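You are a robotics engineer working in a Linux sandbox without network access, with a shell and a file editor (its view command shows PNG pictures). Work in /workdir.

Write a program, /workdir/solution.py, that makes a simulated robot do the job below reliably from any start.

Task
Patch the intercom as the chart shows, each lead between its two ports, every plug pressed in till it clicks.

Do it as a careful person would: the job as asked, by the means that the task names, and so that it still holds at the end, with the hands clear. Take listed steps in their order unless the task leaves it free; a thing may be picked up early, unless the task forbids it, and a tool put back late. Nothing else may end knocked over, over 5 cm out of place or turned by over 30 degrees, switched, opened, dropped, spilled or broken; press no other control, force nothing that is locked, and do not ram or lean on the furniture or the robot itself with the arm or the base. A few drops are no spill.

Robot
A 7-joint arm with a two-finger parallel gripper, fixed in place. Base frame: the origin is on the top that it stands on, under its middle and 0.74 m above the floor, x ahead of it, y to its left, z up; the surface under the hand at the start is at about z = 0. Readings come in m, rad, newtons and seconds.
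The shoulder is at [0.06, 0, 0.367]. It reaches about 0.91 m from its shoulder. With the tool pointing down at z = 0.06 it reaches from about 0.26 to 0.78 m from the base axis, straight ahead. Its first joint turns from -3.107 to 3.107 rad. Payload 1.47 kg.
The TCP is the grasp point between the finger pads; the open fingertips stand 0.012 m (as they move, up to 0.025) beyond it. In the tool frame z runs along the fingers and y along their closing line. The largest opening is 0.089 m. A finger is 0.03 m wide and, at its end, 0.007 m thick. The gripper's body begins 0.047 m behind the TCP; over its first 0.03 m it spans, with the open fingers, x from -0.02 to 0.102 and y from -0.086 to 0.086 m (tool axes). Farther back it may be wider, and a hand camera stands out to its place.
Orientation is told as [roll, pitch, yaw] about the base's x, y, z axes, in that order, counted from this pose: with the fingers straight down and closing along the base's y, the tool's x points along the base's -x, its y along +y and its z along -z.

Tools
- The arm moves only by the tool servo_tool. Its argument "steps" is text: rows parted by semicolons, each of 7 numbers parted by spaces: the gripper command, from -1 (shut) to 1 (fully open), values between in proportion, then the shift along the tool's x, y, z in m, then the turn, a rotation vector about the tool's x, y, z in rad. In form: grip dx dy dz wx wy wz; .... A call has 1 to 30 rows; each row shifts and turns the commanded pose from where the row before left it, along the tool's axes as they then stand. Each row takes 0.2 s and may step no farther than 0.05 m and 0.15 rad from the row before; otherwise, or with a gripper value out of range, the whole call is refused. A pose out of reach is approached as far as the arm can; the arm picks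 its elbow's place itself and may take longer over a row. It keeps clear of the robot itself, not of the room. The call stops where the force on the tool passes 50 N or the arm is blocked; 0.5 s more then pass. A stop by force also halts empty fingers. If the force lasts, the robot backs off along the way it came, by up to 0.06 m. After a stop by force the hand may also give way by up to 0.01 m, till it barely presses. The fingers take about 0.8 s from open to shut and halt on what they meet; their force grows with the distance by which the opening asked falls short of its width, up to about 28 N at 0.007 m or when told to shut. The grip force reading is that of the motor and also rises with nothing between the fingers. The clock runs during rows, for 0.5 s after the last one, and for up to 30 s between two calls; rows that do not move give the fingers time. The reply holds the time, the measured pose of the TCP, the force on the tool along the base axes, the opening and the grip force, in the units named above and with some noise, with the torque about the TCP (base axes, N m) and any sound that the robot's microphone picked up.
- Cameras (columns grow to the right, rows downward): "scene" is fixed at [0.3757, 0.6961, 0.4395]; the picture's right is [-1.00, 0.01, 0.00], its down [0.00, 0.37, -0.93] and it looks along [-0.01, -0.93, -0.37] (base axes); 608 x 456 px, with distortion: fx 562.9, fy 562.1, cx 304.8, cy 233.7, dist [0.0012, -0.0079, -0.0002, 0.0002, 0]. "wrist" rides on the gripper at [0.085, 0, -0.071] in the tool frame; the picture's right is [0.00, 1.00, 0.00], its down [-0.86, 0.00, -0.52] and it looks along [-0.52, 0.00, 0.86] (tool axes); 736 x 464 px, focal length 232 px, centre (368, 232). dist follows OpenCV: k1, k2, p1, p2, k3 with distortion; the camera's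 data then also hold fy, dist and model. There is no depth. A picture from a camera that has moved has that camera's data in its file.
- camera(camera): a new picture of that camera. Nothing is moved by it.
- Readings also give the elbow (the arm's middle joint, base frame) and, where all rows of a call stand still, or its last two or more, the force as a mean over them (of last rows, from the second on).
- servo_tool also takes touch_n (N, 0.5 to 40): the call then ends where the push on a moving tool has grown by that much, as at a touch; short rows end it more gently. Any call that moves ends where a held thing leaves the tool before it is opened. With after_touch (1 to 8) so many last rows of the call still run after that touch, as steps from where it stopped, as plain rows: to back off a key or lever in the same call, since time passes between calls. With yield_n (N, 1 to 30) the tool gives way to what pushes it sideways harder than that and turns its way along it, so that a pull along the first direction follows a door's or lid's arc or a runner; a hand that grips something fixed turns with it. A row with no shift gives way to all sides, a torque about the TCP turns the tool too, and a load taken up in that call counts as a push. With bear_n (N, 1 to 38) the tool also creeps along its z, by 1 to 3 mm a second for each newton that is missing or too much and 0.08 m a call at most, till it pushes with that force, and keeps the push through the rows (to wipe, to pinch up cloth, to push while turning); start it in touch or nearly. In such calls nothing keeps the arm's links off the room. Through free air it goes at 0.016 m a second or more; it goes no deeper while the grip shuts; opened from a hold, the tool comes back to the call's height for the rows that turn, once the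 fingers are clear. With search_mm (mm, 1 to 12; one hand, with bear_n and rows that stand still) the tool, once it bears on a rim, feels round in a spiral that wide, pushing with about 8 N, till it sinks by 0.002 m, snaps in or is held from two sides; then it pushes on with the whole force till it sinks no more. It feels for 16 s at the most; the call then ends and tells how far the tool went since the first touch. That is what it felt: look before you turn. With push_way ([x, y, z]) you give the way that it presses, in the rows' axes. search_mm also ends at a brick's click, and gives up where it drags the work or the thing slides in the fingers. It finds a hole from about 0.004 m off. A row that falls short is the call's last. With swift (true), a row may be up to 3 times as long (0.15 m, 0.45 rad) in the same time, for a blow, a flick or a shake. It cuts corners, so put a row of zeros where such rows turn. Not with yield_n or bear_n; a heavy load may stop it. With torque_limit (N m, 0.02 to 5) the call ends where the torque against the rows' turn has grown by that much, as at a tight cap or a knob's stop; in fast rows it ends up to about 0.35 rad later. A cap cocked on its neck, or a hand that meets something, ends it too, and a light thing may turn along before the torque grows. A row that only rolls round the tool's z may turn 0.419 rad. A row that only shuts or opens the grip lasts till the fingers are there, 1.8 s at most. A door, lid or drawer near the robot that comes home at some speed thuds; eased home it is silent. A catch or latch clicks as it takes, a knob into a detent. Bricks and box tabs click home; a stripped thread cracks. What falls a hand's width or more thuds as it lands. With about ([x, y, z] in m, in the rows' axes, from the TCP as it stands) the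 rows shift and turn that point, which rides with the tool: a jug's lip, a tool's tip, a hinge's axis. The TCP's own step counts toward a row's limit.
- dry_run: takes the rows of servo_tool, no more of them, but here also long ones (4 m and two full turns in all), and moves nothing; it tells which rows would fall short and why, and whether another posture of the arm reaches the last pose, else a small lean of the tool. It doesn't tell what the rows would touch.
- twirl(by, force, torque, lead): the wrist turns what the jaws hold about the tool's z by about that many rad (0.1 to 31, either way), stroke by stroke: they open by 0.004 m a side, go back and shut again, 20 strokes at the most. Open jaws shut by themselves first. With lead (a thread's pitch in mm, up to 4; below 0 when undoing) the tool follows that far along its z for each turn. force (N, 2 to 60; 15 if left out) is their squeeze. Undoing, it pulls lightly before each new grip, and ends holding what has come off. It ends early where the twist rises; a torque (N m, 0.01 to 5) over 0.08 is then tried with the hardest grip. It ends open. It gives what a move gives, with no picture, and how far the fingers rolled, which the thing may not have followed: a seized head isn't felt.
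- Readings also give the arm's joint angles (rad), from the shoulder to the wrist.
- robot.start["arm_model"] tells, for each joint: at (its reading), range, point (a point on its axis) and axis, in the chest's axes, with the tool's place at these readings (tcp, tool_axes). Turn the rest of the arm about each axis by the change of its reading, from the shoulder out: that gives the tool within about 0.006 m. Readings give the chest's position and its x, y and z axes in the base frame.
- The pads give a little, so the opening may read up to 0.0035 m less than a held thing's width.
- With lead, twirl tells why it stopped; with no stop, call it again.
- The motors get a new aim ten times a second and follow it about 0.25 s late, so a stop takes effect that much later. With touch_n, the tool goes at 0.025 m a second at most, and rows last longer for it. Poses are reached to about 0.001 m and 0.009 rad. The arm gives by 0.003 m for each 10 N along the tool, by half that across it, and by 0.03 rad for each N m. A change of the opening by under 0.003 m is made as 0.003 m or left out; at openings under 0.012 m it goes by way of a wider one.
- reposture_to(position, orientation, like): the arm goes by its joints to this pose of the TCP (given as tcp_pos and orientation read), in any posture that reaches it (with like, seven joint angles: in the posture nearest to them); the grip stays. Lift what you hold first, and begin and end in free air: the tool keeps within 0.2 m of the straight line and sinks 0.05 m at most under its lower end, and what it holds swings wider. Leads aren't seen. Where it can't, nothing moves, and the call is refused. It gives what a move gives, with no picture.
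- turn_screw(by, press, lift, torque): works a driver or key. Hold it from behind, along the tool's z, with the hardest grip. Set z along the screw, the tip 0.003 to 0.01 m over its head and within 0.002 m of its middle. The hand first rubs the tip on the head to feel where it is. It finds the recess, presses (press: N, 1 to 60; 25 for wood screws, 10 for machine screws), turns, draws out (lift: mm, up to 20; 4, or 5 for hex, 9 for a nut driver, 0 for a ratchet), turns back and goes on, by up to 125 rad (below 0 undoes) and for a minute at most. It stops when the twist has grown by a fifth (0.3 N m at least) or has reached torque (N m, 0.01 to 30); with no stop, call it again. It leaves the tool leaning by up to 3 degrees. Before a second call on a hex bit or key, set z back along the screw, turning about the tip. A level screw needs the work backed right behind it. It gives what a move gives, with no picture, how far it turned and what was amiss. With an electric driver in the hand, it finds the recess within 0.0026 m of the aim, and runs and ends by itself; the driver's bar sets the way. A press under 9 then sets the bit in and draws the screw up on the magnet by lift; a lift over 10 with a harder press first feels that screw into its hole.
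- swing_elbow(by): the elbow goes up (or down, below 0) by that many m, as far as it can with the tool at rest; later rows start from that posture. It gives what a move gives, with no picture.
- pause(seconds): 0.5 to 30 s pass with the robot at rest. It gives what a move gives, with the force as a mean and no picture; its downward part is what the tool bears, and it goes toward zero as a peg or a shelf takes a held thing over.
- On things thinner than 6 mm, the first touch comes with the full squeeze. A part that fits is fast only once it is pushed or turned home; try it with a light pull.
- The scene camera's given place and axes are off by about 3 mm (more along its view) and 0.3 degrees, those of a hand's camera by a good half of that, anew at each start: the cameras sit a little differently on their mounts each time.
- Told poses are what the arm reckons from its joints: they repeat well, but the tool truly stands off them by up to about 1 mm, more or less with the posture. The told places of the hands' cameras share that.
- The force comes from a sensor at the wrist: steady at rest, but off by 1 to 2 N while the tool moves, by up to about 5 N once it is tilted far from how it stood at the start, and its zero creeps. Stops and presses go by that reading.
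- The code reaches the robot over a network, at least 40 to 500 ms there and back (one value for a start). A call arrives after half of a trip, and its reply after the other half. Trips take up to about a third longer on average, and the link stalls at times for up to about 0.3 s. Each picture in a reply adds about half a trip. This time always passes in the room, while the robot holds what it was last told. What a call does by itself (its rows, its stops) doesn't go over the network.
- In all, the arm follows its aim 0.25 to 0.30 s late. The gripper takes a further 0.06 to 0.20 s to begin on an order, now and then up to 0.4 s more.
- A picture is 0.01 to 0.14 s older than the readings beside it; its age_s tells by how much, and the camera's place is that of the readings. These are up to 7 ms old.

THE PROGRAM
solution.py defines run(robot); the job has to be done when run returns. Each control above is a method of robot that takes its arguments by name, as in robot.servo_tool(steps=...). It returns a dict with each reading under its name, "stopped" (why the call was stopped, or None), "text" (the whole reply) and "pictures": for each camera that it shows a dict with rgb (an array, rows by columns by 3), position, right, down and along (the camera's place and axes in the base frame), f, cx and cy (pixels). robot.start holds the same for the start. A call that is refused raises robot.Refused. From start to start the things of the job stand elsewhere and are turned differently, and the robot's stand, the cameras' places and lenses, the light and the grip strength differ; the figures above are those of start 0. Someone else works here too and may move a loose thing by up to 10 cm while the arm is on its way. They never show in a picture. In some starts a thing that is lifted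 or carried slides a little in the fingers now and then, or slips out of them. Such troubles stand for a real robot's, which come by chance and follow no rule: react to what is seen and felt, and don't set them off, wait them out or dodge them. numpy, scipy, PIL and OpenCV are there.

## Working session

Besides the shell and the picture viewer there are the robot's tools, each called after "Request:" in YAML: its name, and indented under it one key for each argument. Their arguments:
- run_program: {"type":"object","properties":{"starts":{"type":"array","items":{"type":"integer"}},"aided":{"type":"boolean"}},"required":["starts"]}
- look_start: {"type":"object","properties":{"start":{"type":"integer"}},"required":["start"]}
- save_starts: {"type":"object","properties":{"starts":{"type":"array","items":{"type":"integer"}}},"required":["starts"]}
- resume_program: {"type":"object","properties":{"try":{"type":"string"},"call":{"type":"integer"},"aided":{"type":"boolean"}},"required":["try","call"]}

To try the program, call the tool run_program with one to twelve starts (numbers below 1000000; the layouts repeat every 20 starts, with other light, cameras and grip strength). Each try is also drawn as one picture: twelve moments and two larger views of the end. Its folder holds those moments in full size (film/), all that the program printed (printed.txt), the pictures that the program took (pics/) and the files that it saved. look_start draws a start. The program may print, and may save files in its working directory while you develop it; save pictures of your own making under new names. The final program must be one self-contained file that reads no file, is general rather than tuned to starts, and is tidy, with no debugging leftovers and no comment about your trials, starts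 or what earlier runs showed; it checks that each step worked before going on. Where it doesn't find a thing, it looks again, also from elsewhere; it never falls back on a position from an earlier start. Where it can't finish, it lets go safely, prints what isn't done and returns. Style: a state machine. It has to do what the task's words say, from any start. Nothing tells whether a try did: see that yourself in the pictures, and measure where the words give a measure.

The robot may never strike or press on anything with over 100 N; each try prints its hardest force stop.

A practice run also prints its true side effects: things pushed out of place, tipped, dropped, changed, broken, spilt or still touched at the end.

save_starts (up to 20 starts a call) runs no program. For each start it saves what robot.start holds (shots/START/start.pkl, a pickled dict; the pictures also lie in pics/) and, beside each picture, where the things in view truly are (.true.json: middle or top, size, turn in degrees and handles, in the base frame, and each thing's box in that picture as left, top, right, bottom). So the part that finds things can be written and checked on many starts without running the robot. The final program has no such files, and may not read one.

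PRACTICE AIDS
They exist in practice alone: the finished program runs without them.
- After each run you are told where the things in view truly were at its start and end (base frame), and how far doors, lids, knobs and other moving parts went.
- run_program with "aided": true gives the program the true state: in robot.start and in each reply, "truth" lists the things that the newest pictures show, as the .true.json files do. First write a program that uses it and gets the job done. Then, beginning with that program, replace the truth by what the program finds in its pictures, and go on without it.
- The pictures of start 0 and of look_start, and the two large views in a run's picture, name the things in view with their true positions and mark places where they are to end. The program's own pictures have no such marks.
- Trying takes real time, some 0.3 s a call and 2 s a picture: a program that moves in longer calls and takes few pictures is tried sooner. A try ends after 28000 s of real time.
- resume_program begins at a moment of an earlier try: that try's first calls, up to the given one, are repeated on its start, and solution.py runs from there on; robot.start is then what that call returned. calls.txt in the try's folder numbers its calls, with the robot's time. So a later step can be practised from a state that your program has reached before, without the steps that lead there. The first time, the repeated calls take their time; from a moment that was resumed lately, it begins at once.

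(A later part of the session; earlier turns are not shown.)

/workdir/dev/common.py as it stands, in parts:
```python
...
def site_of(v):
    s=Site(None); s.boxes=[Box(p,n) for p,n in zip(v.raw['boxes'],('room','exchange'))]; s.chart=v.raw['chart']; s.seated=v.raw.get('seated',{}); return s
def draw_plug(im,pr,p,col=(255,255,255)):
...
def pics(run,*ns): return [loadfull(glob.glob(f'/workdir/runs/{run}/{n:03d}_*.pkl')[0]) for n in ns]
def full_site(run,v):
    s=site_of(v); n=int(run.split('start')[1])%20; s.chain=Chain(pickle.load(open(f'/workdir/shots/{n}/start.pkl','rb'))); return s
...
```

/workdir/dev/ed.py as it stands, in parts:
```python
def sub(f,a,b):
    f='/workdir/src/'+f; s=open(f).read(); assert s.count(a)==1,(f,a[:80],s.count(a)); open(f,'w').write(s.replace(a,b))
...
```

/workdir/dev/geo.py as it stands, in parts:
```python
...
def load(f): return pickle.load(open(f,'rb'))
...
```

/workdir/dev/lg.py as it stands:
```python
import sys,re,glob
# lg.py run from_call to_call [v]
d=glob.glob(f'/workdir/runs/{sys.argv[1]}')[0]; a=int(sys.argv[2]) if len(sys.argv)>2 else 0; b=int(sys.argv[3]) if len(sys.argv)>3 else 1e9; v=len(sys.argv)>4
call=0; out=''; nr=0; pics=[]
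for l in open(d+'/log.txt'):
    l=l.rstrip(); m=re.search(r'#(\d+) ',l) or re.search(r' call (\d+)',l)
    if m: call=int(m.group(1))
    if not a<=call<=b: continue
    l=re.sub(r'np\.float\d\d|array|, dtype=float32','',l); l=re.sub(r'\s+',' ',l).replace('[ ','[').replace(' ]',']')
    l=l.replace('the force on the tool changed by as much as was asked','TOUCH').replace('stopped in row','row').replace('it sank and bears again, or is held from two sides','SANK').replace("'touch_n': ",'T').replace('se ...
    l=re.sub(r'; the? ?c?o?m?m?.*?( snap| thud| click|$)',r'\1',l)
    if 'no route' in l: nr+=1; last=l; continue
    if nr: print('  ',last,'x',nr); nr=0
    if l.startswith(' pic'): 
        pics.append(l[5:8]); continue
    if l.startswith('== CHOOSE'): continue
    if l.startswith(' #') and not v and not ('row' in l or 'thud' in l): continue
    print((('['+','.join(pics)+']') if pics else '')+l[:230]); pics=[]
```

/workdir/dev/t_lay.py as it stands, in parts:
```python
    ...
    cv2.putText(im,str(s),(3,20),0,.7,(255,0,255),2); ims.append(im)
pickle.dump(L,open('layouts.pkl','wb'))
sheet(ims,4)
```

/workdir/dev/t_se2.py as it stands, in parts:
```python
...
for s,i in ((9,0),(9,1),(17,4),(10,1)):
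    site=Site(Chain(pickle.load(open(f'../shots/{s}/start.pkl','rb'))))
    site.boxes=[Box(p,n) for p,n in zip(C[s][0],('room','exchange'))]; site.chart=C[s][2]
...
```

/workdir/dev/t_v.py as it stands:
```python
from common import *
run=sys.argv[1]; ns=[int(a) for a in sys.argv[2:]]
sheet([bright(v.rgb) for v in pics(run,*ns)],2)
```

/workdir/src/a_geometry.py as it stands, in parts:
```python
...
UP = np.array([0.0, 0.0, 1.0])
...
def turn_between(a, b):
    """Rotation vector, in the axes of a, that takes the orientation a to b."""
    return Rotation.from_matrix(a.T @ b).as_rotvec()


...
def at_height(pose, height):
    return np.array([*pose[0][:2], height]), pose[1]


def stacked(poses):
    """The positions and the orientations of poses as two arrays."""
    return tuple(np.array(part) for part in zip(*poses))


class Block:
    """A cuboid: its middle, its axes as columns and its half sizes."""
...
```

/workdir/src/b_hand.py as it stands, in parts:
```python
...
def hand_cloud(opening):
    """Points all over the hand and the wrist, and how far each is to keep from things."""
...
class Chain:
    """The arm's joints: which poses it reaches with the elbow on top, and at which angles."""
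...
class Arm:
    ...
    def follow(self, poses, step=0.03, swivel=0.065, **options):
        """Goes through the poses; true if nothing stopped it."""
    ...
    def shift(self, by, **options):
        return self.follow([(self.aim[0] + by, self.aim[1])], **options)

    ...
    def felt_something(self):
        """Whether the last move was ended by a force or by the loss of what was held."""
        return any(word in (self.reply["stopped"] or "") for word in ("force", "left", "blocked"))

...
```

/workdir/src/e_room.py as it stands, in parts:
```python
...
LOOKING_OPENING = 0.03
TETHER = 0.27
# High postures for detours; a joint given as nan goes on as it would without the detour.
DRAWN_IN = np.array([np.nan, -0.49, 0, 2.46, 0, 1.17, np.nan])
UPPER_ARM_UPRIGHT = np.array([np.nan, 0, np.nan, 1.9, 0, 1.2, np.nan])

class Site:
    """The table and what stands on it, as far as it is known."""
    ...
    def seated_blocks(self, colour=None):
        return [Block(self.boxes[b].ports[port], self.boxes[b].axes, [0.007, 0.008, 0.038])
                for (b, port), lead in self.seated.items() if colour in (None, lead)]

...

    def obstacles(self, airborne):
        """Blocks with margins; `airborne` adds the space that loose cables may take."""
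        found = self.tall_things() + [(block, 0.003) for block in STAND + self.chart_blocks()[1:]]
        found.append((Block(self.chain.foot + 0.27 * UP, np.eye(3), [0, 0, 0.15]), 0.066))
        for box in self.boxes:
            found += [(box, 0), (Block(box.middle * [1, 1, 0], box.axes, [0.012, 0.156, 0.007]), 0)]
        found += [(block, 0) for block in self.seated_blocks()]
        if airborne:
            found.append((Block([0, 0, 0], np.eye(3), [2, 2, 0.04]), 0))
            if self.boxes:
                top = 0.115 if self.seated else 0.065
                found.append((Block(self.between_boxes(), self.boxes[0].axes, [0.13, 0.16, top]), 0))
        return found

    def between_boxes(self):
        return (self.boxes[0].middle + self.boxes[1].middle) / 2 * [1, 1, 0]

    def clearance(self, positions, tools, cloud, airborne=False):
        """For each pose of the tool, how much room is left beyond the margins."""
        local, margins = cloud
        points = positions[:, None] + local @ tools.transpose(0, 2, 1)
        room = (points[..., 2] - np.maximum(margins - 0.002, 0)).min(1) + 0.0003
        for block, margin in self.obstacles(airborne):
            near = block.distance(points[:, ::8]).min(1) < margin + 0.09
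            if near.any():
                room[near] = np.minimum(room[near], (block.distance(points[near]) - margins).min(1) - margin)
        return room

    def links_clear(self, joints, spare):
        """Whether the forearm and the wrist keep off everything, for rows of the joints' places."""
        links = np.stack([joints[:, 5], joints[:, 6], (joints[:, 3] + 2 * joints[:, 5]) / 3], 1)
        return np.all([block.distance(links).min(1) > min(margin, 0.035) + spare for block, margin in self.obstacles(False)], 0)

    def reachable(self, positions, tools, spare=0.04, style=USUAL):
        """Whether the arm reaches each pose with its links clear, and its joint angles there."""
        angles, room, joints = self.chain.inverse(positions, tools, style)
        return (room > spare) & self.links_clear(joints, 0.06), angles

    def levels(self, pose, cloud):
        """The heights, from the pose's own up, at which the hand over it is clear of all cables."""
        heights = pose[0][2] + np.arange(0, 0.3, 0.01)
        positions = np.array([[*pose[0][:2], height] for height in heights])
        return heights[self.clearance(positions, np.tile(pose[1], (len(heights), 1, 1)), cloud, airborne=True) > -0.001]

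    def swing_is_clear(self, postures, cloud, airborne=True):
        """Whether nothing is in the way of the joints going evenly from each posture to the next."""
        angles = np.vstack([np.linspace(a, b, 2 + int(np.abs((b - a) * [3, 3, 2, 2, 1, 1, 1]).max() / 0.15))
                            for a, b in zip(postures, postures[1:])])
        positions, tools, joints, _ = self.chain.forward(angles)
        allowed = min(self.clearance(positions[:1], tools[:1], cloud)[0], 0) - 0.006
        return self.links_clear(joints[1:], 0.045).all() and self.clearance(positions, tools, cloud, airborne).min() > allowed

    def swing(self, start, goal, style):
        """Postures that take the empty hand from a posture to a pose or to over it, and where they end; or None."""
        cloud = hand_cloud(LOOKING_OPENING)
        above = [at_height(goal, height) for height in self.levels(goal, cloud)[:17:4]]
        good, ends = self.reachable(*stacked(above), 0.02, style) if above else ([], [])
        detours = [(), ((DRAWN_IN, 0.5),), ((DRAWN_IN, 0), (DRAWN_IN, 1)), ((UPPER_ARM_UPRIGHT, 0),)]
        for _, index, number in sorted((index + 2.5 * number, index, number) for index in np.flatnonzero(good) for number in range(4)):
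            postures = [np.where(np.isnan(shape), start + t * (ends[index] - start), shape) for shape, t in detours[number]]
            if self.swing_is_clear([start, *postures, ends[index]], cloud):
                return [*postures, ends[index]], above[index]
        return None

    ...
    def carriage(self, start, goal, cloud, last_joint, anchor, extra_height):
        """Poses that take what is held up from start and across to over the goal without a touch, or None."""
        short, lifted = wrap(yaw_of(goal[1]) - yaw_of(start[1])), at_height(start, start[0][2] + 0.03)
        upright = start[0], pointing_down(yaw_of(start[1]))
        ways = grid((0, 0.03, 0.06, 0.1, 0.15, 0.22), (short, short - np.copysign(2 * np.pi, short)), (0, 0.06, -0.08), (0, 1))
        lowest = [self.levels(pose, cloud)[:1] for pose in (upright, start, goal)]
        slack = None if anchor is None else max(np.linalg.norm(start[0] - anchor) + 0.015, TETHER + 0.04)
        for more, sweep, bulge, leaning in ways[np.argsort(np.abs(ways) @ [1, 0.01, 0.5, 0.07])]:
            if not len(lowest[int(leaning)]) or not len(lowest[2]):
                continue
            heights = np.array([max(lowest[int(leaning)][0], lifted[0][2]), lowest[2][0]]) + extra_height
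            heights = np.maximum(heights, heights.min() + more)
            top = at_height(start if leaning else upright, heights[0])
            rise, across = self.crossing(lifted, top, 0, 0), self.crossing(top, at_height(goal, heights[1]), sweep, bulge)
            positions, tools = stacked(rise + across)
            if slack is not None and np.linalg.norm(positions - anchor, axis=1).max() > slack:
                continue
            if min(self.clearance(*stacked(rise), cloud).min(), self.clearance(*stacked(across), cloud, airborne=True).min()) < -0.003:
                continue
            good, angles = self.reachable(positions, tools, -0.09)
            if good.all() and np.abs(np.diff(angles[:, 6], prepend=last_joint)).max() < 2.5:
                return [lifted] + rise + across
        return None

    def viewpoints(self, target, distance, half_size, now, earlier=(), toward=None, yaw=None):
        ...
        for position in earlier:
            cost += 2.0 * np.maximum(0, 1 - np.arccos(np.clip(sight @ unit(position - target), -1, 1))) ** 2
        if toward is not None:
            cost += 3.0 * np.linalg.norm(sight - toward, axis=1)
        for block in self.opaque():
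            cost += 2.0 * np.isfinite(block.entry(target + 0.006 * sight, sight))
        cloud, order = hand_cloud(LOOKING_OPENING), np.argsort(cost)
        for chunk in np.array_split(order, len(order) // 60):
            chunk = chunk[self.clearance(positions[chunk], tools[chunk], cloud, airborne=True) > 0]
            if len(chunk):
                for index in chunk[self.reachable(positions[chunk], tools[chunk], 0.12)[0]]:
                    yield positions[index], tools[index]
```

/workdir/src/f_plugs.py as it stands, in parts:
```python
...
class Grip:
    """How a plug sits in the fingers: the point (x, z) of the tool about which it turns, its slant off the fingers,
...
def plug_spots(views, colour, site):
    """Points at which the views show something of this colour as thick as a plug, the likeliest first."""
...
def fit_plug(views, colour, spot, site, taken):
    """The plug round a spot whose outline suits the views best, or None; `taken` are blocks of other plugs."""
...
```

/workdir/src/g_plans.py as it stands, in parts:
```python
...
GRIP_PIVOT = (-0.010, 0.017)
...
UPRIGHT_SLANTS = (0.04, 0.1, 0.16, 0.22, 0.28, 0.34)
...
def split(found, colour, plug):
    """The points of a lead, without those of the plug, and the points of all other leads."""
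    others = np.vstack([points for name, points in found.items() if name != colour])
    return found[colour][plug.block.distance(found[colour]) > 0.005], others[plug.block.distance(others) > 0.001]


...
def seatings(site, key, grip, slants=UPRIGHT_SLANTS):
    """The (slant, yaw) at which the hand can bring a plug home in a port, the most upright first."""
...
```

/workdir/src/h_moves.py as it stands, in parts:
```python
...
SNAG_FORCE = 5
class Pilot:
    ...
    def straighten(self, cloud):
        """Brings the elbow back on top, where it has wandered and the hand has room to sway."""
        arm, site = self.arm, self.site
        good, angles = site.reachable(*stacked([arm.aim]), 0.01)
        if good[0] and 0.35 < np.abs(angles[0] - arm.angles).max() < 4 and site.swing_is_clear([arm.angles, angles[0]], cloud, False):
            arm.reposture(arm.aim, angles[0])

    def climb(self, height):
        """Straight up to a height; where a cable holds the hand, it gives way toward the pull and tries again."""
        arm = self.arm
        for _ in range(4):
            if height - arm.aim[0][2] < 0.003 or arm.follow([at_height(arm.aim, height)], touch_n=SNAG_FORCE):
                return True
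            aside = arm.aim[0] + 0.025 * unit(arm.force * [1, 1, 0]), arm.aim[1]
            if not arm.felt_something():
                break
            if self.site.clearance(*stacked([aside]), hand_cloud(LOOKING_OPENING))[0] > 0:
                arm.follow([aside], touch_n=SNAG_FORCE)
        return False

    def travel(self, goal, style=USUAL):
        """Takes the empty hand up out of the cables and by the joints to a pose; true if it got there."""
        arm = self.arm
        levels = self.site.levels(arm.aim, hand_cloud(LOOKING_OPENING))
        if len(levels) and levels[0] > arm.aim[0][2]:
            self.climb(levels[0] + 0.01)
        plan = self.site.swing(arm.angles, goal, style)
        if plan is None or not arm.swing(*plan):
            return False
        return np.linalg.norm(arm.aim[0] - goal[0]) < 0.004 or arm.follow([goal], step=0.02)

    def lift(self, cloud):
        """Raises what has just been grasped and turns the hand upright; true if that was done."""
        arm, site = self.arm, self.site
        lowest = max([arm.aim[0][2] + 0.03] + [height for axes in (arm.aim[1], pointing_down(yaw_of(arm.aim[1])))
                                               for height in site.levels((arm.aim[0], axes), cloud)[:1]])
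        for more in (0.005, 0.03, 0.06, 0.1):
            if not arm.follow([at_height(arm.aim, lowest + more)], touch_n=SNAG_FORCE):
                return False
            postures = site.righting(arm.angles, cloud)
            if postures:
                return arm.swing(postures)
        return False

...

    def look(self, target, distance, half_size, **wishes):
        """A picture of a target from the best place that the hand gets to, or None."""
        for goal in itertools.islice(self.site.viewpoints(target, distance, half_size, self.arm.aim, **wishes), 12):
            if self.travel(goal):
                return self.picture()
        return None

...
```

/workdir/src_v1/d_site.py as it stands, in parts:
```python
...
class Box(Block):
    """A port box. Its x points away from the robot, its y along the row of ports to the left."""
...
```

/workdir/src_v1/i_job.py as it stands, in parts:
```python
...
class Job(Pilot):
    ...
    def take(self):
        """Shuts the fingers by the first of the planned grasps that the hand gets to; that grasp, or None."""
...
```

```bash
cd /workdir; python3 dev/lg.py 018_start1 19 59 | cut -c1-180; python3 dev/lg.py 018_start1 228 340 | cut -c1-250
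```

```text
== READ_CHART None None call 19 t 34 real 43
== FIND_PLUG blue (0, 4) call 19 t 34 real 44
[008,009,010] plug [0.151 0.107 0.007] nose [-0.79 -0.61 0.] x.up 0.0 err [-0.7 0.5 0.] 1deg [5.5 5.9 5.4] [4.4 5.5 5.1]
 plug [0.177 0.074 0.007] nose [-0.79 -0.61 0.] x.up 0.0 err [0.2 0.4 0.] 0deg [5.6 5.9 5.6] [4.5 5.3 4.8]
 grasps 0 []
 grasps 0 []
 shifting 4 [(0.95, False), (0.97, False)]
 shifting 1 [(0.45, True)]
== GRASP blue (0, 4) call 26 t 44 real 57
[011] shift [-0.5 0.1]
== MOVE_LEAD blue (0, 4) call 31 t 58 real 71
 #37 t78 n3 {T3} [0.261 -0.019 0.035] F [-0.6 0.3 0.5] w 0.016 J -0.2 -0.8 -0.1 row 3: TOUCH
== FIND_PLUG blue (0, 4) call 40 t 84 real 123
[012,013,014] plug [0.261 -0.017 0.009] nose [-0.1 -0.99 -0.03] x.up 0.19 err [-0.4 0.8 -0.8] 2deg [5.9 4.6 5.4] [4.8 3.7 4.6]
 grasps 0 []
 shifting 64 [(0.2, True), (0.2, True)]
== GRASP blue (0, 4) call 47 t 95 real 136
[015] shift [0.1 0.8]
== MOVE_LEAD blue (0, 4) call 51 t 105 real 145
 #57 t126 n3 {T3} [0.264 -0.18 0.033] F [-0.5 0.5 1.9] w 0.016 J 0.1 -1.7 -0.1 row 3: TOUCH
== FIND_PLUG red (0, 2) call 228 t 470 real 802
[034,035,036] no plug near [0.391 0.42 0.028] truth [(([0.39 , 0.35 , 0.057]), ([-0.02, -0. , -1.])), (([0.411, 0.422, 0.008]), ([-0.88, -0.45, -0.17]))]
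[037,038] no plug near [0.391 0.42 0.028] truth [(([0.39 , 0.35 , 0.057]), ([-0.02, -0. , -1.])), (([0.411, 0.422, 0.008]), ([-0.88, -0.45, -0.17]))]
[039,040,041,042,043,044,045,046,047] no plug near [0.404 0.554 0.007] truth [(([0.39 , 0.35 , 0.057]), ([-0.02, -0. , -1.])), (([0.411, 0.422, 0.008]), ([-0.88, -0.45, -0.17]))]
[048]== FIND_PLUG red (0, 2) call 263 t 527 real 847
[049,050,051] plug [0.421 0.427 0.01] nose [-0.44 0.88 -0.17] x.up 0.98 err [-13.8 6. -0.4] 88deg [5.9 5.2 5.1] [5.2 4.5 4.6]
 grasps 5 [(1.65, 1.13, 0.03, False, (0, 1)), (1.9, 1.13, 0.024, False, (0, 1))]
== GRASP red (0, 2) call 271 t 543 real 857
[052] shift [-0.7 0.]
== STAND_UP red (0, 2) call 278 t 567 real 877
[053] held [-12. 16.8] 1.13 seen [-11.6 17.] 1.13 true pv [-4.6 -7.8 18.2] sl 0.05 tiperr [21.8 -22.1 1.4]
 #284 t594 n11 {T2.5} [0.354 0.091 0.073] F [0.2 -1.4 1.2] w 0.0139 J -0.1 0.1 -1.3 row 5: TOUCH
== STAND_UP red (0, 2) call 286 t 597 real 935
[054] held [-11.6 17.] 1.13 seen [-11.6 17.] 1.13 true pv [-5.8 -8.2 18.7] sl 0.07 tiperr [23.1 -21.7 1.]
 #292 t612 n11 {T2.5} [0.389 0.093 0.073] F [0.5 -1.3 1.4] w 0.0139 J -0.1 0.1 -1.4 row 6: TOUCH
 wall [0.389 0.115 0.045] grip [-9.8 17.] 1.25 goal 0.04
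 turned 0.82
== STAND_UP red (0, 2) call 299 t 623 real 995
[055] held [-9.8 17.] 0.82 seen [-13.1 13.9] 0.82 true pv [-6.1 -8.3 18.6] sl 0.01 tiperr [19.4 -21.4 8.8]
 #305 t636 n11 {T2.5} [0.425 0.096 0.08] F [0. -0.9 1.3] w 0.0139 J -0.1 0.1 -1.4 row 4: TOUCH
 wall [0.424 0.115 0.045] grip [-9.3 13.9] 0.95 goal 0.04
 turned 0.85
== STAND_UP red (0, 2) call 312 t 646 real 1049
[056] held [-9.3 13.9] 0.85 seen [-11.2 12.2] 0.85 true pv [-5.1 7.8 18.2] sl 0.02 tiperr [19.6 21.8 5.2]
 #319 t666 n11 {T2.5} [0.457 0.161 0.076] F [0.9 0.5 1.4] w 0.0139 J 0.1 -0.1 -2.7 row 6: TOUCH
 wall [0.44 0.16 0.045] grip [-9.8 12.2] 0.89 goal 0.04
 turned -0.04
== STAND_UP red (0, 2) call 329 t 680 real 1112
== PUT_DOWN red (0, 2) call 329 t 680 real 1113
== FIND_PLUG red (0, 2) call 337 t 716 real 1194
```

```bash
cd /workdir; python3 dev/lg.py 018_start4 78 129 | cut -c1-180; python3 dev/lg.py 018_start4 594 615 | cut -c1-180; python3 dev/t_v.py 018_start1 35 36 50 51
```

```text
== FIND_PLUG yellow (1, 2) call 78 t 169 real 273
[017,018,019] plug [0.157 0.018 0.007] nose [-0.85 0.52 0.] x.up 0.0 err [-1. 0.6 0.] 0deg [5.1 5.8 5.3] [4.5 5.3 4.8]
 grasps 0 []
 shifting 0 []
== FIND_PLUG yellow (1, 2) call 87 t 183 real 290
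[020,021,022] plug [0.157 0.017 0.007] nose [-0.85 0.52 0.] x.up 0.0 err [-0.5 0.3 0.] 0deg [5.4 5.8 5.4] [4.8 5.4 4.6]
 grasps 0 []
 shifting 2 [(1.42, False), (1.45, False)]
== GRASP yellow (1, 2) call 94 t 192 real 301
== MOVE_LEAD yellow (1, 2) call 99 t 206 real 319
 #105 t233 n3 {T3} [0.275 0.175 0.028] F [-1.3 -2.7 1.8] w 0.0037 J 0.0 1.8 0.2 row 3: TOUCH
== FIND_PLUG yellow (1, 2) call 108 t 239 real 390
[023,024,025] plug [0.261 0.208 0.007] nose [-0.36 0.93 0.] x.up 0.0 err [-0.2 -0.9 0.] 0deg [5.6 5.8 5.2] [4.7 5.3 4.5]
 grasps 21 [(0.05, 0.7, 0.03, True, (0, -1)), (0.1, 0.85, 0.03, True, (0, -1))]
== GRASP yellow (1, 2) call 114 t 247 real 402
[026] shift [0.4 -0.3]
 REFUSED reposture_to it found no way there; nothing moved
== PUT_DOWN yellow (1, 2) call 123 t 268 real 428
== FIND_PLUG green (1, 3) call 594 t 1315 real 2092
[091,092,093] plug [0.151 -0.407 0.007] nose [0.08 -1. 0.] x.up 0.0 err [0.8 0.6 0.] 0deg [5. 4.2 5.8] [2.5 3.4 4.9]
 grasps 15 [(2.01, 0.85, 0.03, True, (0, -1)), (2.23, 0.85, 0.024, True, (0, -1))]
 shifting 78 [(1.47, False), (1.52, False)]
== GRASP green (1, 3) call 601 t 1326 real 2105
[094] shift [0.1 -0.2]
== STAND_UP green (1, 3) call 609 t 1348 real 2145
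 #610 t1365 n25 {T5} [0.429 -0.304 0.174] F [-2.6 -0.3 -0.8] w 0.0159 J 0.1 -0.0 2.3 row 25: TOUCH
== PUT_DOWN green (1, 3) call 610 t 1365 real 2198
 #611 t1368 n30 {T5} [0.425 -0.303 0.213] F [-3.7 -0.4 -1.8] w 0.0159 J 0.1 -0.0 2.3 row 2: TOUCH
== FIND_PLUG green (1, 3) call 615 t 1382 real 2236
```

View /workdir/dev/v.png

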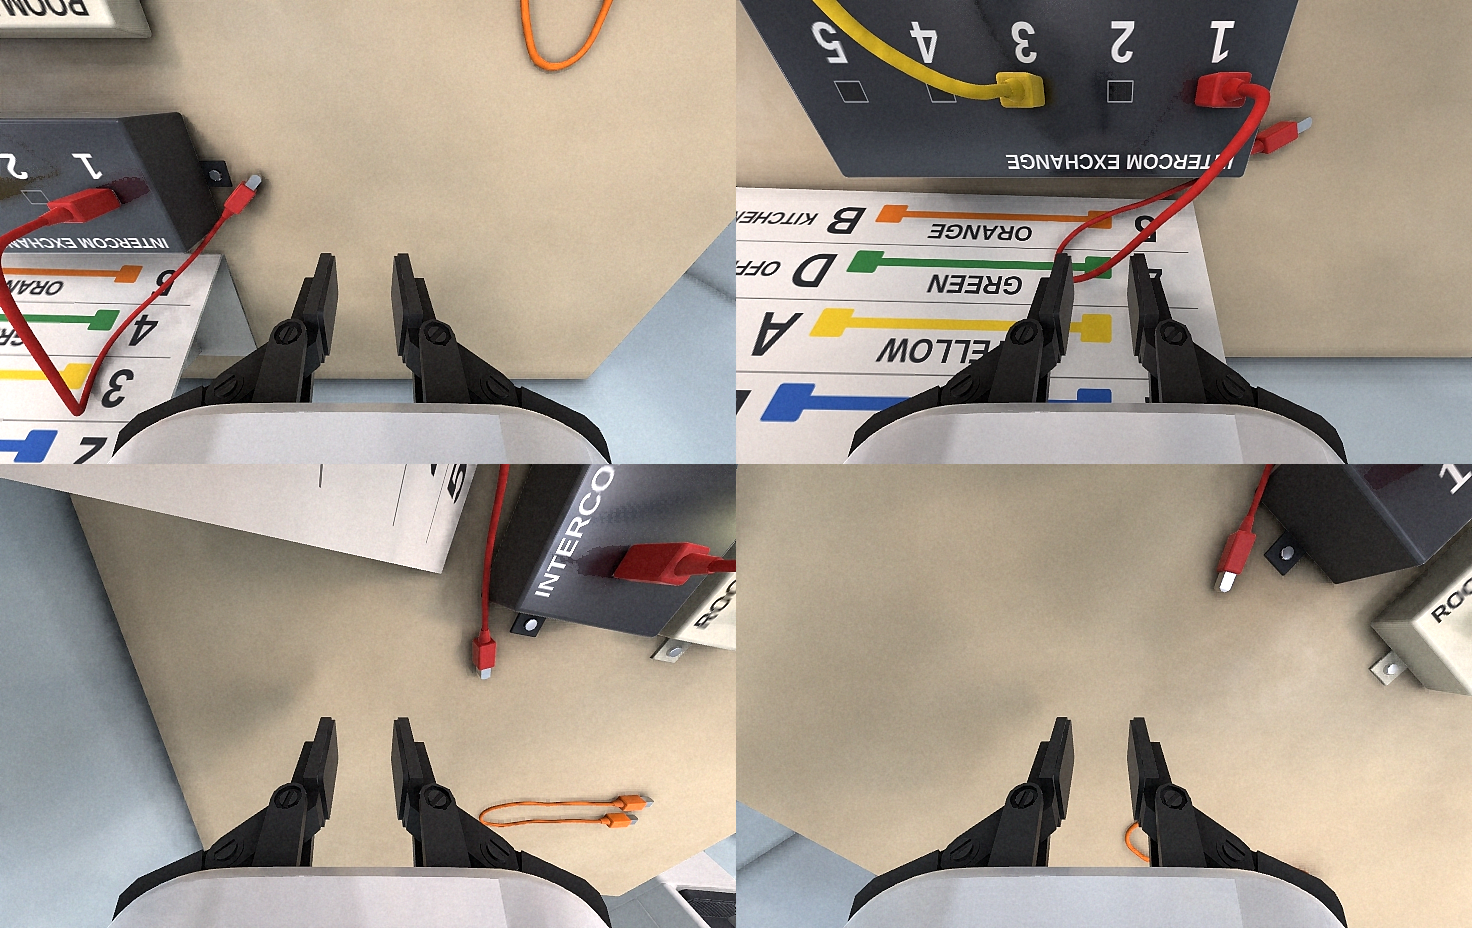

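```bash
cd /workdir/dev; cat > t_se3.py <<'E'
from common import *
L=pickle.load(open('layouts.pkl','rb'))
for s,(boxes,chart,_) in L.items():
    site=Site(Chain(pickle.load(open(f'../shots/{s}/start.pkl','rb')))); site.boxes=[Box(p,n) for p,n in zip(boxes,('room','exchange'))]; site.chart=chart
    out=[]
    for key in itertools.product((0,1),range(5)):
        r=''
        for full in (0,1):
            site.seated={k:None for k in itertools.product((0,1),range(5)) if k!=key and full}
            for wide in (True,False):
                o=seatings(site,key,Grip(GRIP_PIVOT,0,wide)); r+=f'{UPRIGHT_SLANTS.index(o[0][0])}' if o else '-'
            r+='/'
        out.append(r[:-1])
    print(s,' '.join(out[:5]),' | ',' '.join(out[5:]))
E
python3 t_se3.py; cat > t_x.py <<'E'
from common import *
V=pics('018_start1',34,35,36); site=full_site('018_start1',V[0])
print(plug_spots(V[:1],'red',site)); sp=plug_spots(V,'red',site); print(sp)
for s in sp:
    p=fit_plug(V,'red',s,site,site.seated_blocks('red')); print(s,p and (p.middle,p.nose,p.info))
E
python3 t_x.py
```

```text
0 11/11 11/11 14/14 12/12 11/11  |  00/00 00/00 00/00 00/00 00/00
1 00/00 00/00 00/00 00/00 01/01  |  00/00 00/00 00/00 00/00 00/00
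2 00/00 00/00 11/11 11/11 14/14  |  00/00 00/00 00/00 00/00 00/00
3 13/13 11/11 01/01 00/00 00/00  |  00/00 00/00 00/00 00/00 00/00
4 11/11 11/11 00/00 00/00 00/00  |  00/00 00/00 00/00 00/00 00/00
5 00/00 00/00 01/01 11/11 13/13  |  00/00 00/00 00/00 00/00 00/00
6 00/00 00/00 00/00 00/00 00/00  |  00/00 00/00 00/00 00/00 00/00
7 11/11 00/00 00/00 00/00 00/00  |  00/00 00/00 00/00 00/00 00/00
8 00/00 00/00 00/00 00/00 00/00  |  00/00 00/00 00/00 00/00 00/00
9 4-/-- 4-/-- 34/34 11/11 10/10  |  00/00 00/00 00/00 00/00 00/00
10 13/13 1-/1- 14/14 11/11 11/11  |  00/00 00/00 00/00 00/00 00/00
11 11/11 01/01 00/00 00/00 00/00  |  00/00 00/00 00/00 00/00 00/00
13 11/11 00/00 00/00 00/00 00/00  |  00/00 00/00 00/00 00/00 00/00
17 10/10 11/11 3-/3- 4-/-- 4-/--  |  00/00 00/00 00/00 00/00 00/00
18 14/14 11/11 11/11 00/00 00/00  |  00/00 00/00 00/00 00/00 00/00
19 00/00 00/00 00/00 00/00 00/00  |  00/00 00/00 00/00 00/00 00/00
[array([0.412, 0.429, 0.007]), array([0.401, 0.423, 0.016]), array([0.391, 0.42 , 0.028]), array([0.381, 0.414, 0.037]), array([0.37 , 0.41 , 0.049])]
[array([0.411, 0.414, 0.007]), array([0.419, 0.41 , 0.034]), array([0.403, 0.425, 0.016]), array([0.454, 0.365, 0.031]), array([0.447, 0.364, 0.043])]
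[0.411 0.414 0.007] None
[0.419 0.41  0.034] None
[0.403 0.425 0.016] None
[0.454 0.365 0.031] None
[0.447 0.364 0.043] None
```

```bash
cd /workdir; cat > dev/t_pv.py <<'E'
import re,glob,sys
for f in sorted(sum((glob.glob(f'/workdir/runs/{a}_*/log.txt') for a in sys.argv[1:]),[])):
    out=[];prev=None;w=0
    for l in open(f):
        m=re.search(r' w ([\d.]+) J',l)
        if m: w=float(m[1])
        m=re.search(r'wall .* grip \[\s*(\S+)\s+([^\]]+)\] (\S+) goal (\S+)',l)
        if m: prev=f"{'W' if w>.015 else 'n'}({float(m[1]):.0f},{float(m[2]):.0f}){m[3]}"
        m=re.search(r'turned (\S+)',l)
        if m: prev+='>'+m[1]; out.append(prev); prev='?'
        m=re.search(r'held .* true pv \[\s*(\S+)\s+(\S+)\s+([^\]]+)\] sl (\S+)',l)
        if m and prev=='?': out[-1]+=f"=({float(m[1]):.0f},{float(m[3]):.0f}){m[4]}"; prev=None
    print(f.split('/')[3],' '.join(out))
E
python3 dev/t_pv.py 017 018; python3 dev/lg.py 018_start1 430 446 v | cut -c1-150
```

```text
017_start1 W(-11,17)0.94>0.06=(-10,16)0.05 W(-11,17)0.81>0.06=(-8,15)0.01 W(-10,17)0.68>0.05=(-10,18)0.03
017_start4 W(-9,18)0.71>0.05=(-9,17)0.06 W(-9,18)0.69>0.04
017_start7 W(-10,18)0.67>0.06=(-9,19)0.06 n(-10,18)0.83>0.06
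017_start9 
018_start1 W(-11,19)0.95>0.04=(-11,19)0.06 W(-12,17)0.64>0.06=(-10,17)0.01 W(-12,18)0.67>0.05=(-10,18)0.04 n(-10,17)1.25>0.82=(-6,19)0.01 n(-9,14)0.95>0.85=(-5,18)0.02 n(-10,12)0.89>-0.04=(-6,20)0.02 n(-11,18)0.85>0.06=(-12,17)0.06 W(-9,19)0.67>0.06=(-10,18)0.07 W(-9,19)0.83>0.06=(-10,19)0.08
018_start4 W(-10,16)0.69>0.12=(-8,17)0.11 W(-10,18)0.7>0.04=(-11,17)0.06 W(-10,16)0.68>0.05=(-7,18)-0.13 W(-11,17)0.68>0.06=(-11,17)0.07 W(-11,17)0.68>0.05=(-11,17)0.01 n(-10,16)0.7>0.06=(-9,16)0.06 W(-11,17)0.83>0.06=(-11,16)0.07 n(-11,17)0.82>0.06
018_start7 W(-10,17)0.55>0.11=(-8,16)0.13 n(-11,17)0.68>0.06=(-10,17)0.05 W(-9,18)0.71>0.06=(-10,18)0.08 n(-8,18)0.87>0.03=(-8,18)0.03 W(-10,18)0.69>0.06=(-9,18)0.02 W(-10,18)0.81>0.05=(-12,21)0.12 W(-9,20)0.66>0.06=(-12,24)0.18 W(-10,17)0.7>0.05=(-9,16)0.06 W(-10,18)0.7>0.03=(-11,19)0.10 n(-6,18)0.74>0.06
018_start9 W(-12,17)0.81>0.12=(-10,16)0.05 W(-9,17)0.71>0.1=(-9,18)0.10 W(-12,17)0.66>0.06=(-10,15)0.01 W(-13,16)0.68>0.22=(-10,16)0.20 W(-10,17)0.7>0.05=(-9,17)0.02 n(-9,14)0.58>0.07=(-9,14)0.06 W(-10,18)0.69>0.11
 #430 repost t915 n1 [0.359 -0.019 0.145] F [-0.3 0.6 0.4] w 0.016 J -0.1 -0.0 1.2
 #431 t922 n28 {T5} [0.371 0.048 0.159] F [-0.1 0.2 0.] w 0.016 J -0.1 -0.0 -0.3
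 #432 t926 n18 {T5} [0.371 0.094 0.168] F [-0.2 0.6 -0.1] w 0.0163 J -0.2 -0.1 -1.2
 #433 t929 n2 {T5} [0.371 0.093 0.118] F [-0.3 0.9 0.6] w 0.0163 J -0.2 0.0 -1.3
[071] held [-9.8 17.1] 0.7 seen [-7.9 19.4] 0.70 true pv [-8.6 -0.2 18.3] sl 0.72 tiperr [-1.7 -0.1 -0.9]
 #435 t931 n3 [0.371 0.093 0.118] F [-0.2 0.8 0.6] w 0.016 J -0.2 0.0 -1.3
 #436 t933 n6 {T4} [0.371 0.093 0.09] F [0.1 0.6 0.3] w 0.016 J -0.2 0.1 -1.3
 #437 t935 n11 {T2.5} [0.371 0.103 0.09] F [0.1 0.1 0.5] w 0.016 J -0.1 0.1 -1.3 row 8: TOUCH
 #438 t937 n3 [0.371 0.103 0.09] F [0.1 0.2 0.6] w 0.016 J -0.1 0.1 -1.3
 #439 t938 n1 [0.371 0.103 0.09] F [0. -1.9 1.1] w 0.016 J -0.1 0.1 -1.3
 #440 t939 n3 [0.371 0.103 0.09] F [0. -2.1 1.1] w 0.016 J -0.1 0.1 -1.3
 wall [0.372 0.116 0.045] grip [-8.9 19.4] 0.67 goal 0.04
 #441 t940 n2 [0.371 0.104 0.089] F [0.4 -10.6 1.9] w 0.016 J -0.2 0.0 -1.3
 #442 t942 n3 [0.371 0.109 0.093] F [0.5 -11.1 1.1] w 0.016 J -0.2 0.0 -1.2
 #443 t943 n3 [0.37 0.115 0.096] F [-0.9 -11.9 3.6] w 0.016 J -0.2 0.0 -1.2
 #444 t945 n2 [0.371 0.122 0.096] F [-0.2 -8.1 1.9] w 0.016 J -0.1 0.0 -1.2
 turned 0.06
 #445 t946 n5 [0.37 0.114 0.116] F [-0.3 0.6 0.2] w 0.016 J -0.1 0.0 -1.2
== STAND_UP green (1, 3) call 445 t 946 real 1619
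== BRING green (1, 3) call 445 t 946 real 1619
 #446 t954 n25 {T5} [0.377 0.186 0.169] F [-0.2 0.6 0.3] w 0.016 J -0.1 -0.1 -2.3
```

```bash
cd /workdir; python3 dev/lg.py 018_start4 114 129 v | cut -c1-150; sed -n 119,124p runs/018_start4/calls.txt | cut -c1-330; grep -c REFUSED runs/018_*/log.txt; python3 - <<'E'
import pickle,glob
for d in sorted(glob.glob('/workdir/runs/01[78]_*')):
    print(d[-10:],[pickle.load(open(f,'rb'))['read']['finger_force'] for f in sorted(glob.glob(d+'/*_sweep_*.pkl'))[:4]])
E
```

```text
== GRASP yellow (1, 2) call 114 t 247 real 402
 #115 repost t251 n1 [0.471 0.288 0.07] F [-0.8 0.1 0.5] w 0.0296 J -0.1 -1.2 1.4
 #116 repost t254 n1 [0.275 0.171 0.161] F [-0.5 0. 0.2] w 0.0296 J -0.0 -2.2 0.1
 #117 t256 n5 [0.275 0.171 0.082] F [-1. 0.1 0.2] w 0.0296 J 0.0 -2.1 -0.1
[026] shift [0.4 -0.3]
 #119 t261 n17 {T5} [0.266 0.196 0.029] F [-0.5 -0.2 0.5] w 0.0296 J 0.1 -1.9 -0.2
 #120 t262 n1 [0.266 0.196 0.028] F [-0.4 -0.2 0.6] w 0.0159 J 0.1 -1.9 -0.2
 #121 t266 n3 {T5} [0.266 0.196 0.094] F [-0.4 0.3 -0.2] w 0.0159 J 0.1 -2.0 -0.1
 #122 repost t268 n1 [0.266 0.196 0.094] F [-0.6 0.2 0.] w 0.0159 J 0.1 -1.4 -0.7
 REFUSED reposture_to it found no way there; nothing moved
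== PUT_DOWN yellow (1, 2) call 123 t 268 real 428
 #124 t280 n30 {T5} [0.397 0.122 0.083] F [-1. 0.1 0.1] w 0.0159 J 0.1 -1.8 0.2
 #125 t282 n3 {T5} [0.414 0.106 0.077] F [-0.7 0.1 0.4] w 0.0159 J 0.1 -1.6 -0.0
 #126 t284 n1 {T5} [0.414 0.106 0.047] F [-0.6 0.2 0.1] w 0.0159 J 0.1 -1.5 -0.1
 #127 t285 n3 {T3} [0.415 0.105 0.035] F [-0.4 -0.1 1.5] w 0.0159 J 0.1 -1.5 -0.2
 #128 t287 n1 [0.414 0.106 0.034] F [-0.8 0.6 0.4] w 0.0241 J 0.1 -1.5 -0.2
 #129 t290 n2 {T5} [0.414 0.105 0.094] F [-1. 0.3 0.4] w 0.0241 J 0.1 -1.7 0.1
119 260.8 s servo_tool
120 262.3 s servo_tool
121 265.8 s servo_tool
122 267.8 s reposture_to
123 279.7 s servo_tool
124 281.6 s servo_tool
runs/018_start1/log.txt:0
runs/018_start4/log.txt:1
runs/018_start7/log.txt:0
runs/018_start9/log.txt:0
017_start1 [27.8, 27.7, 28.0]
017_start4 [27.8]
017_start7 [28.0]
017_start9 []
018_start1 [27.8, 28.5, 28.4, 27.4]
018_start4 [27.9, 27.9, 27.9, 27.7]
018_start7 [28.2, 28.1, 27.7, 28.8]
018_start9 [23.9, 23.8, 24.0, 23.6]
```

```bash
cd /workdir; cp -r src src_v2; cd dev; cat ed.py; cat > /tmp/e1.py <<'E'
import sys; sys.path.insert(0,'/workdir/dev')
from ed import *
# ---- room: two heights of cable space
sub('e_room.py','''TETHER = 0.27
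''','''TETHER = 0.27
# Half sizes of the space over the boxes that cables take: most of them, and their standing loops too.
CABLES, LOOPS = (0.13, 0.16, 0.115), (0.15, 0.2, 0.17)
''')
sub('e_room.py','''    def obstacles(self, airborne):
        """Blocks with margins; `airborne` adds the space that loose cables may take."""''','''    def obstacles(self, above=None):
        """Blocks with margins; with `above`, also that space over the boxes and a layer over the table."""''')
sub('e_room.py','''        if airborne:
            found.append((Block([0, 0, 0], np.eye(3), [2, 2, 0.04]), 0))
            if self.boxes:
                top = 0.115 if self.seated else 0.065
                found.append((Block(self.between_boxes(), self.boxes[0].axes, [0.13, 0.16, top]), 0))
''','''        if above:
            found.append((Block([0, 0, 0], np.eye(3), [2, 2, 0.04]), 0))
            if self.boxes:
                found.append((Block(self.between_boxes(), self.boxes[0].axes, above if self.seated else (*CABLES[:2], 0.065)), 0))
''')
sub('e_room.py','cloud, airborne=False):','cloud, above=None):')
sub('e_room.py','self.obstacles(airborne):','self.obstacles(above):')
sub('e_room.py','self.obstacles(False)]','self.obstacles()]')
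sub('e_room.py','''    def levels(self, pose, cloud):
        """The heights, from the pose's own up, at which the hand over it is clear of all cables."""''','''    def levels(self, pose, cloud, above=CABLES):
        """The heights, from the pose's own up, at which the hand over it is clear of the cables."""''')
sub('e_room.py','(len(heights), 1, 1)), cloud, airborne=True)','(len(heights), 1, 1)), cloud, above)')
sub('e_room.py','postures, cloud, airborne=True):','postures, cloud, above=CABLES):')
sub('e_room.py','tools, cloud, airborne).min()','tools, cloud, above).min()')
sub('e_room.py','''    def swing(self, start, goal, style):''','''    def swing(self, start, goal, style, above):''')
sub('e_room.py','''        above = [at_height(goal, height) for height in self.levels(goal, cloud)[:17:4]]
        good, ends = self.reachable(*stacked(above), 0.02, style) if above else ([], [])''','''        poses = [at_height(goal, height) for height in self.levels(goal, cloud, above)[:17:4]]
        good, ends = self.reachable(*stacked(poses), 0.02, style) if poses else ([], [])''')
sub('e_room.py','''ends[index]], cloud):
                return [*postures, ends[index]], above[index]''','''ends[index]], cloud, above):
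                return [*postures, ends[index]], poses[index]''')
sub('e_room.py','cloud, airborne=True).min())','cloud, CABLES).min())')
sub('e_room.py','cloud, airborne=True) > 0]','cloud, LOOPS) > 0]')
# ---- moves
sub('h_moves.py','cloud, False):','cloud, None):')
sub('h_moves.py','''hand_cloud(LOOKING_OPENING))
        if len(levels)''','''hand_cloud(LOOKING_OPENING), LOOPS)
        if len(levels)''')
sub('h_moves.py','''self.site.swing(arm.angles, goal, style)''','''self.site.swing(arm.angles, goal, style, LOOPS) or self.site.swing(arm.angles, goal, style, CABLES)''')
sub('h_moves.py','''        arm, site = self.arm, self.site
        lowest = max(''','''        arm, site = self.arm, self.site
        if not arm.shift(0.015 * UP, step=0.005, touch_n=tug):
            return False
        lowest = max(''')
sub('h_moves.py','''    def lift(self, cloud):
        """Raises what has just been grasped and turns the hand upright; true if that was done."""''','''    def lift(self, cloud, tug):
        """Raises what has just been grasped, at first with a force of up to `tug`, and turns the hand upright; true if it did."""''')
sub('h_moves.py','max([arm.aim[0][2] + 0.03] +','max([arm.aim[0][2] + 0.015] +')
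sub('h_moves.py','''                return arm.swing(postures)
''','''                return any(arm.swing(postures[first:]) for first in range(len(postures)) if not (first and arm.felt_something()))
''')
sub('h_moves.py','''    def look(self''','''    def retreat(self, way):
        """Goes back to the beginning of a way from where the hand has stopped on it."""
        arm = self.arm
        here = np.argmin([np.linalg.norm(position - arm.position) + 0.1 * np.linalg.norm(turn_between(axes, arm.axes)) for position, axes in way])
        arm.follow(way[:max(here, 1)][::-1], touch_n=2 * SNAG_FORCE)

    def look(self''')
E
python3 /tmp/e1.py; grep -n airborne ../src/*.py
```

```text
def sub(f,a,b):
    f='/workdir/src/'+f; s=open(f).read(); assert s.count(a)==1,(f,a[:80],s.count(a)); open(f,'w').write(s.replace(a,b))
def between(f,a,z,b):
    f='/workdir/src/'+f; s=open(f).read(); assert s.count(a)==1,(f,a[:80],s.count(a)); i=s.index(a); j=s.index(z,i); open(f,'w').write(s[:i]+b+s[j:])
```

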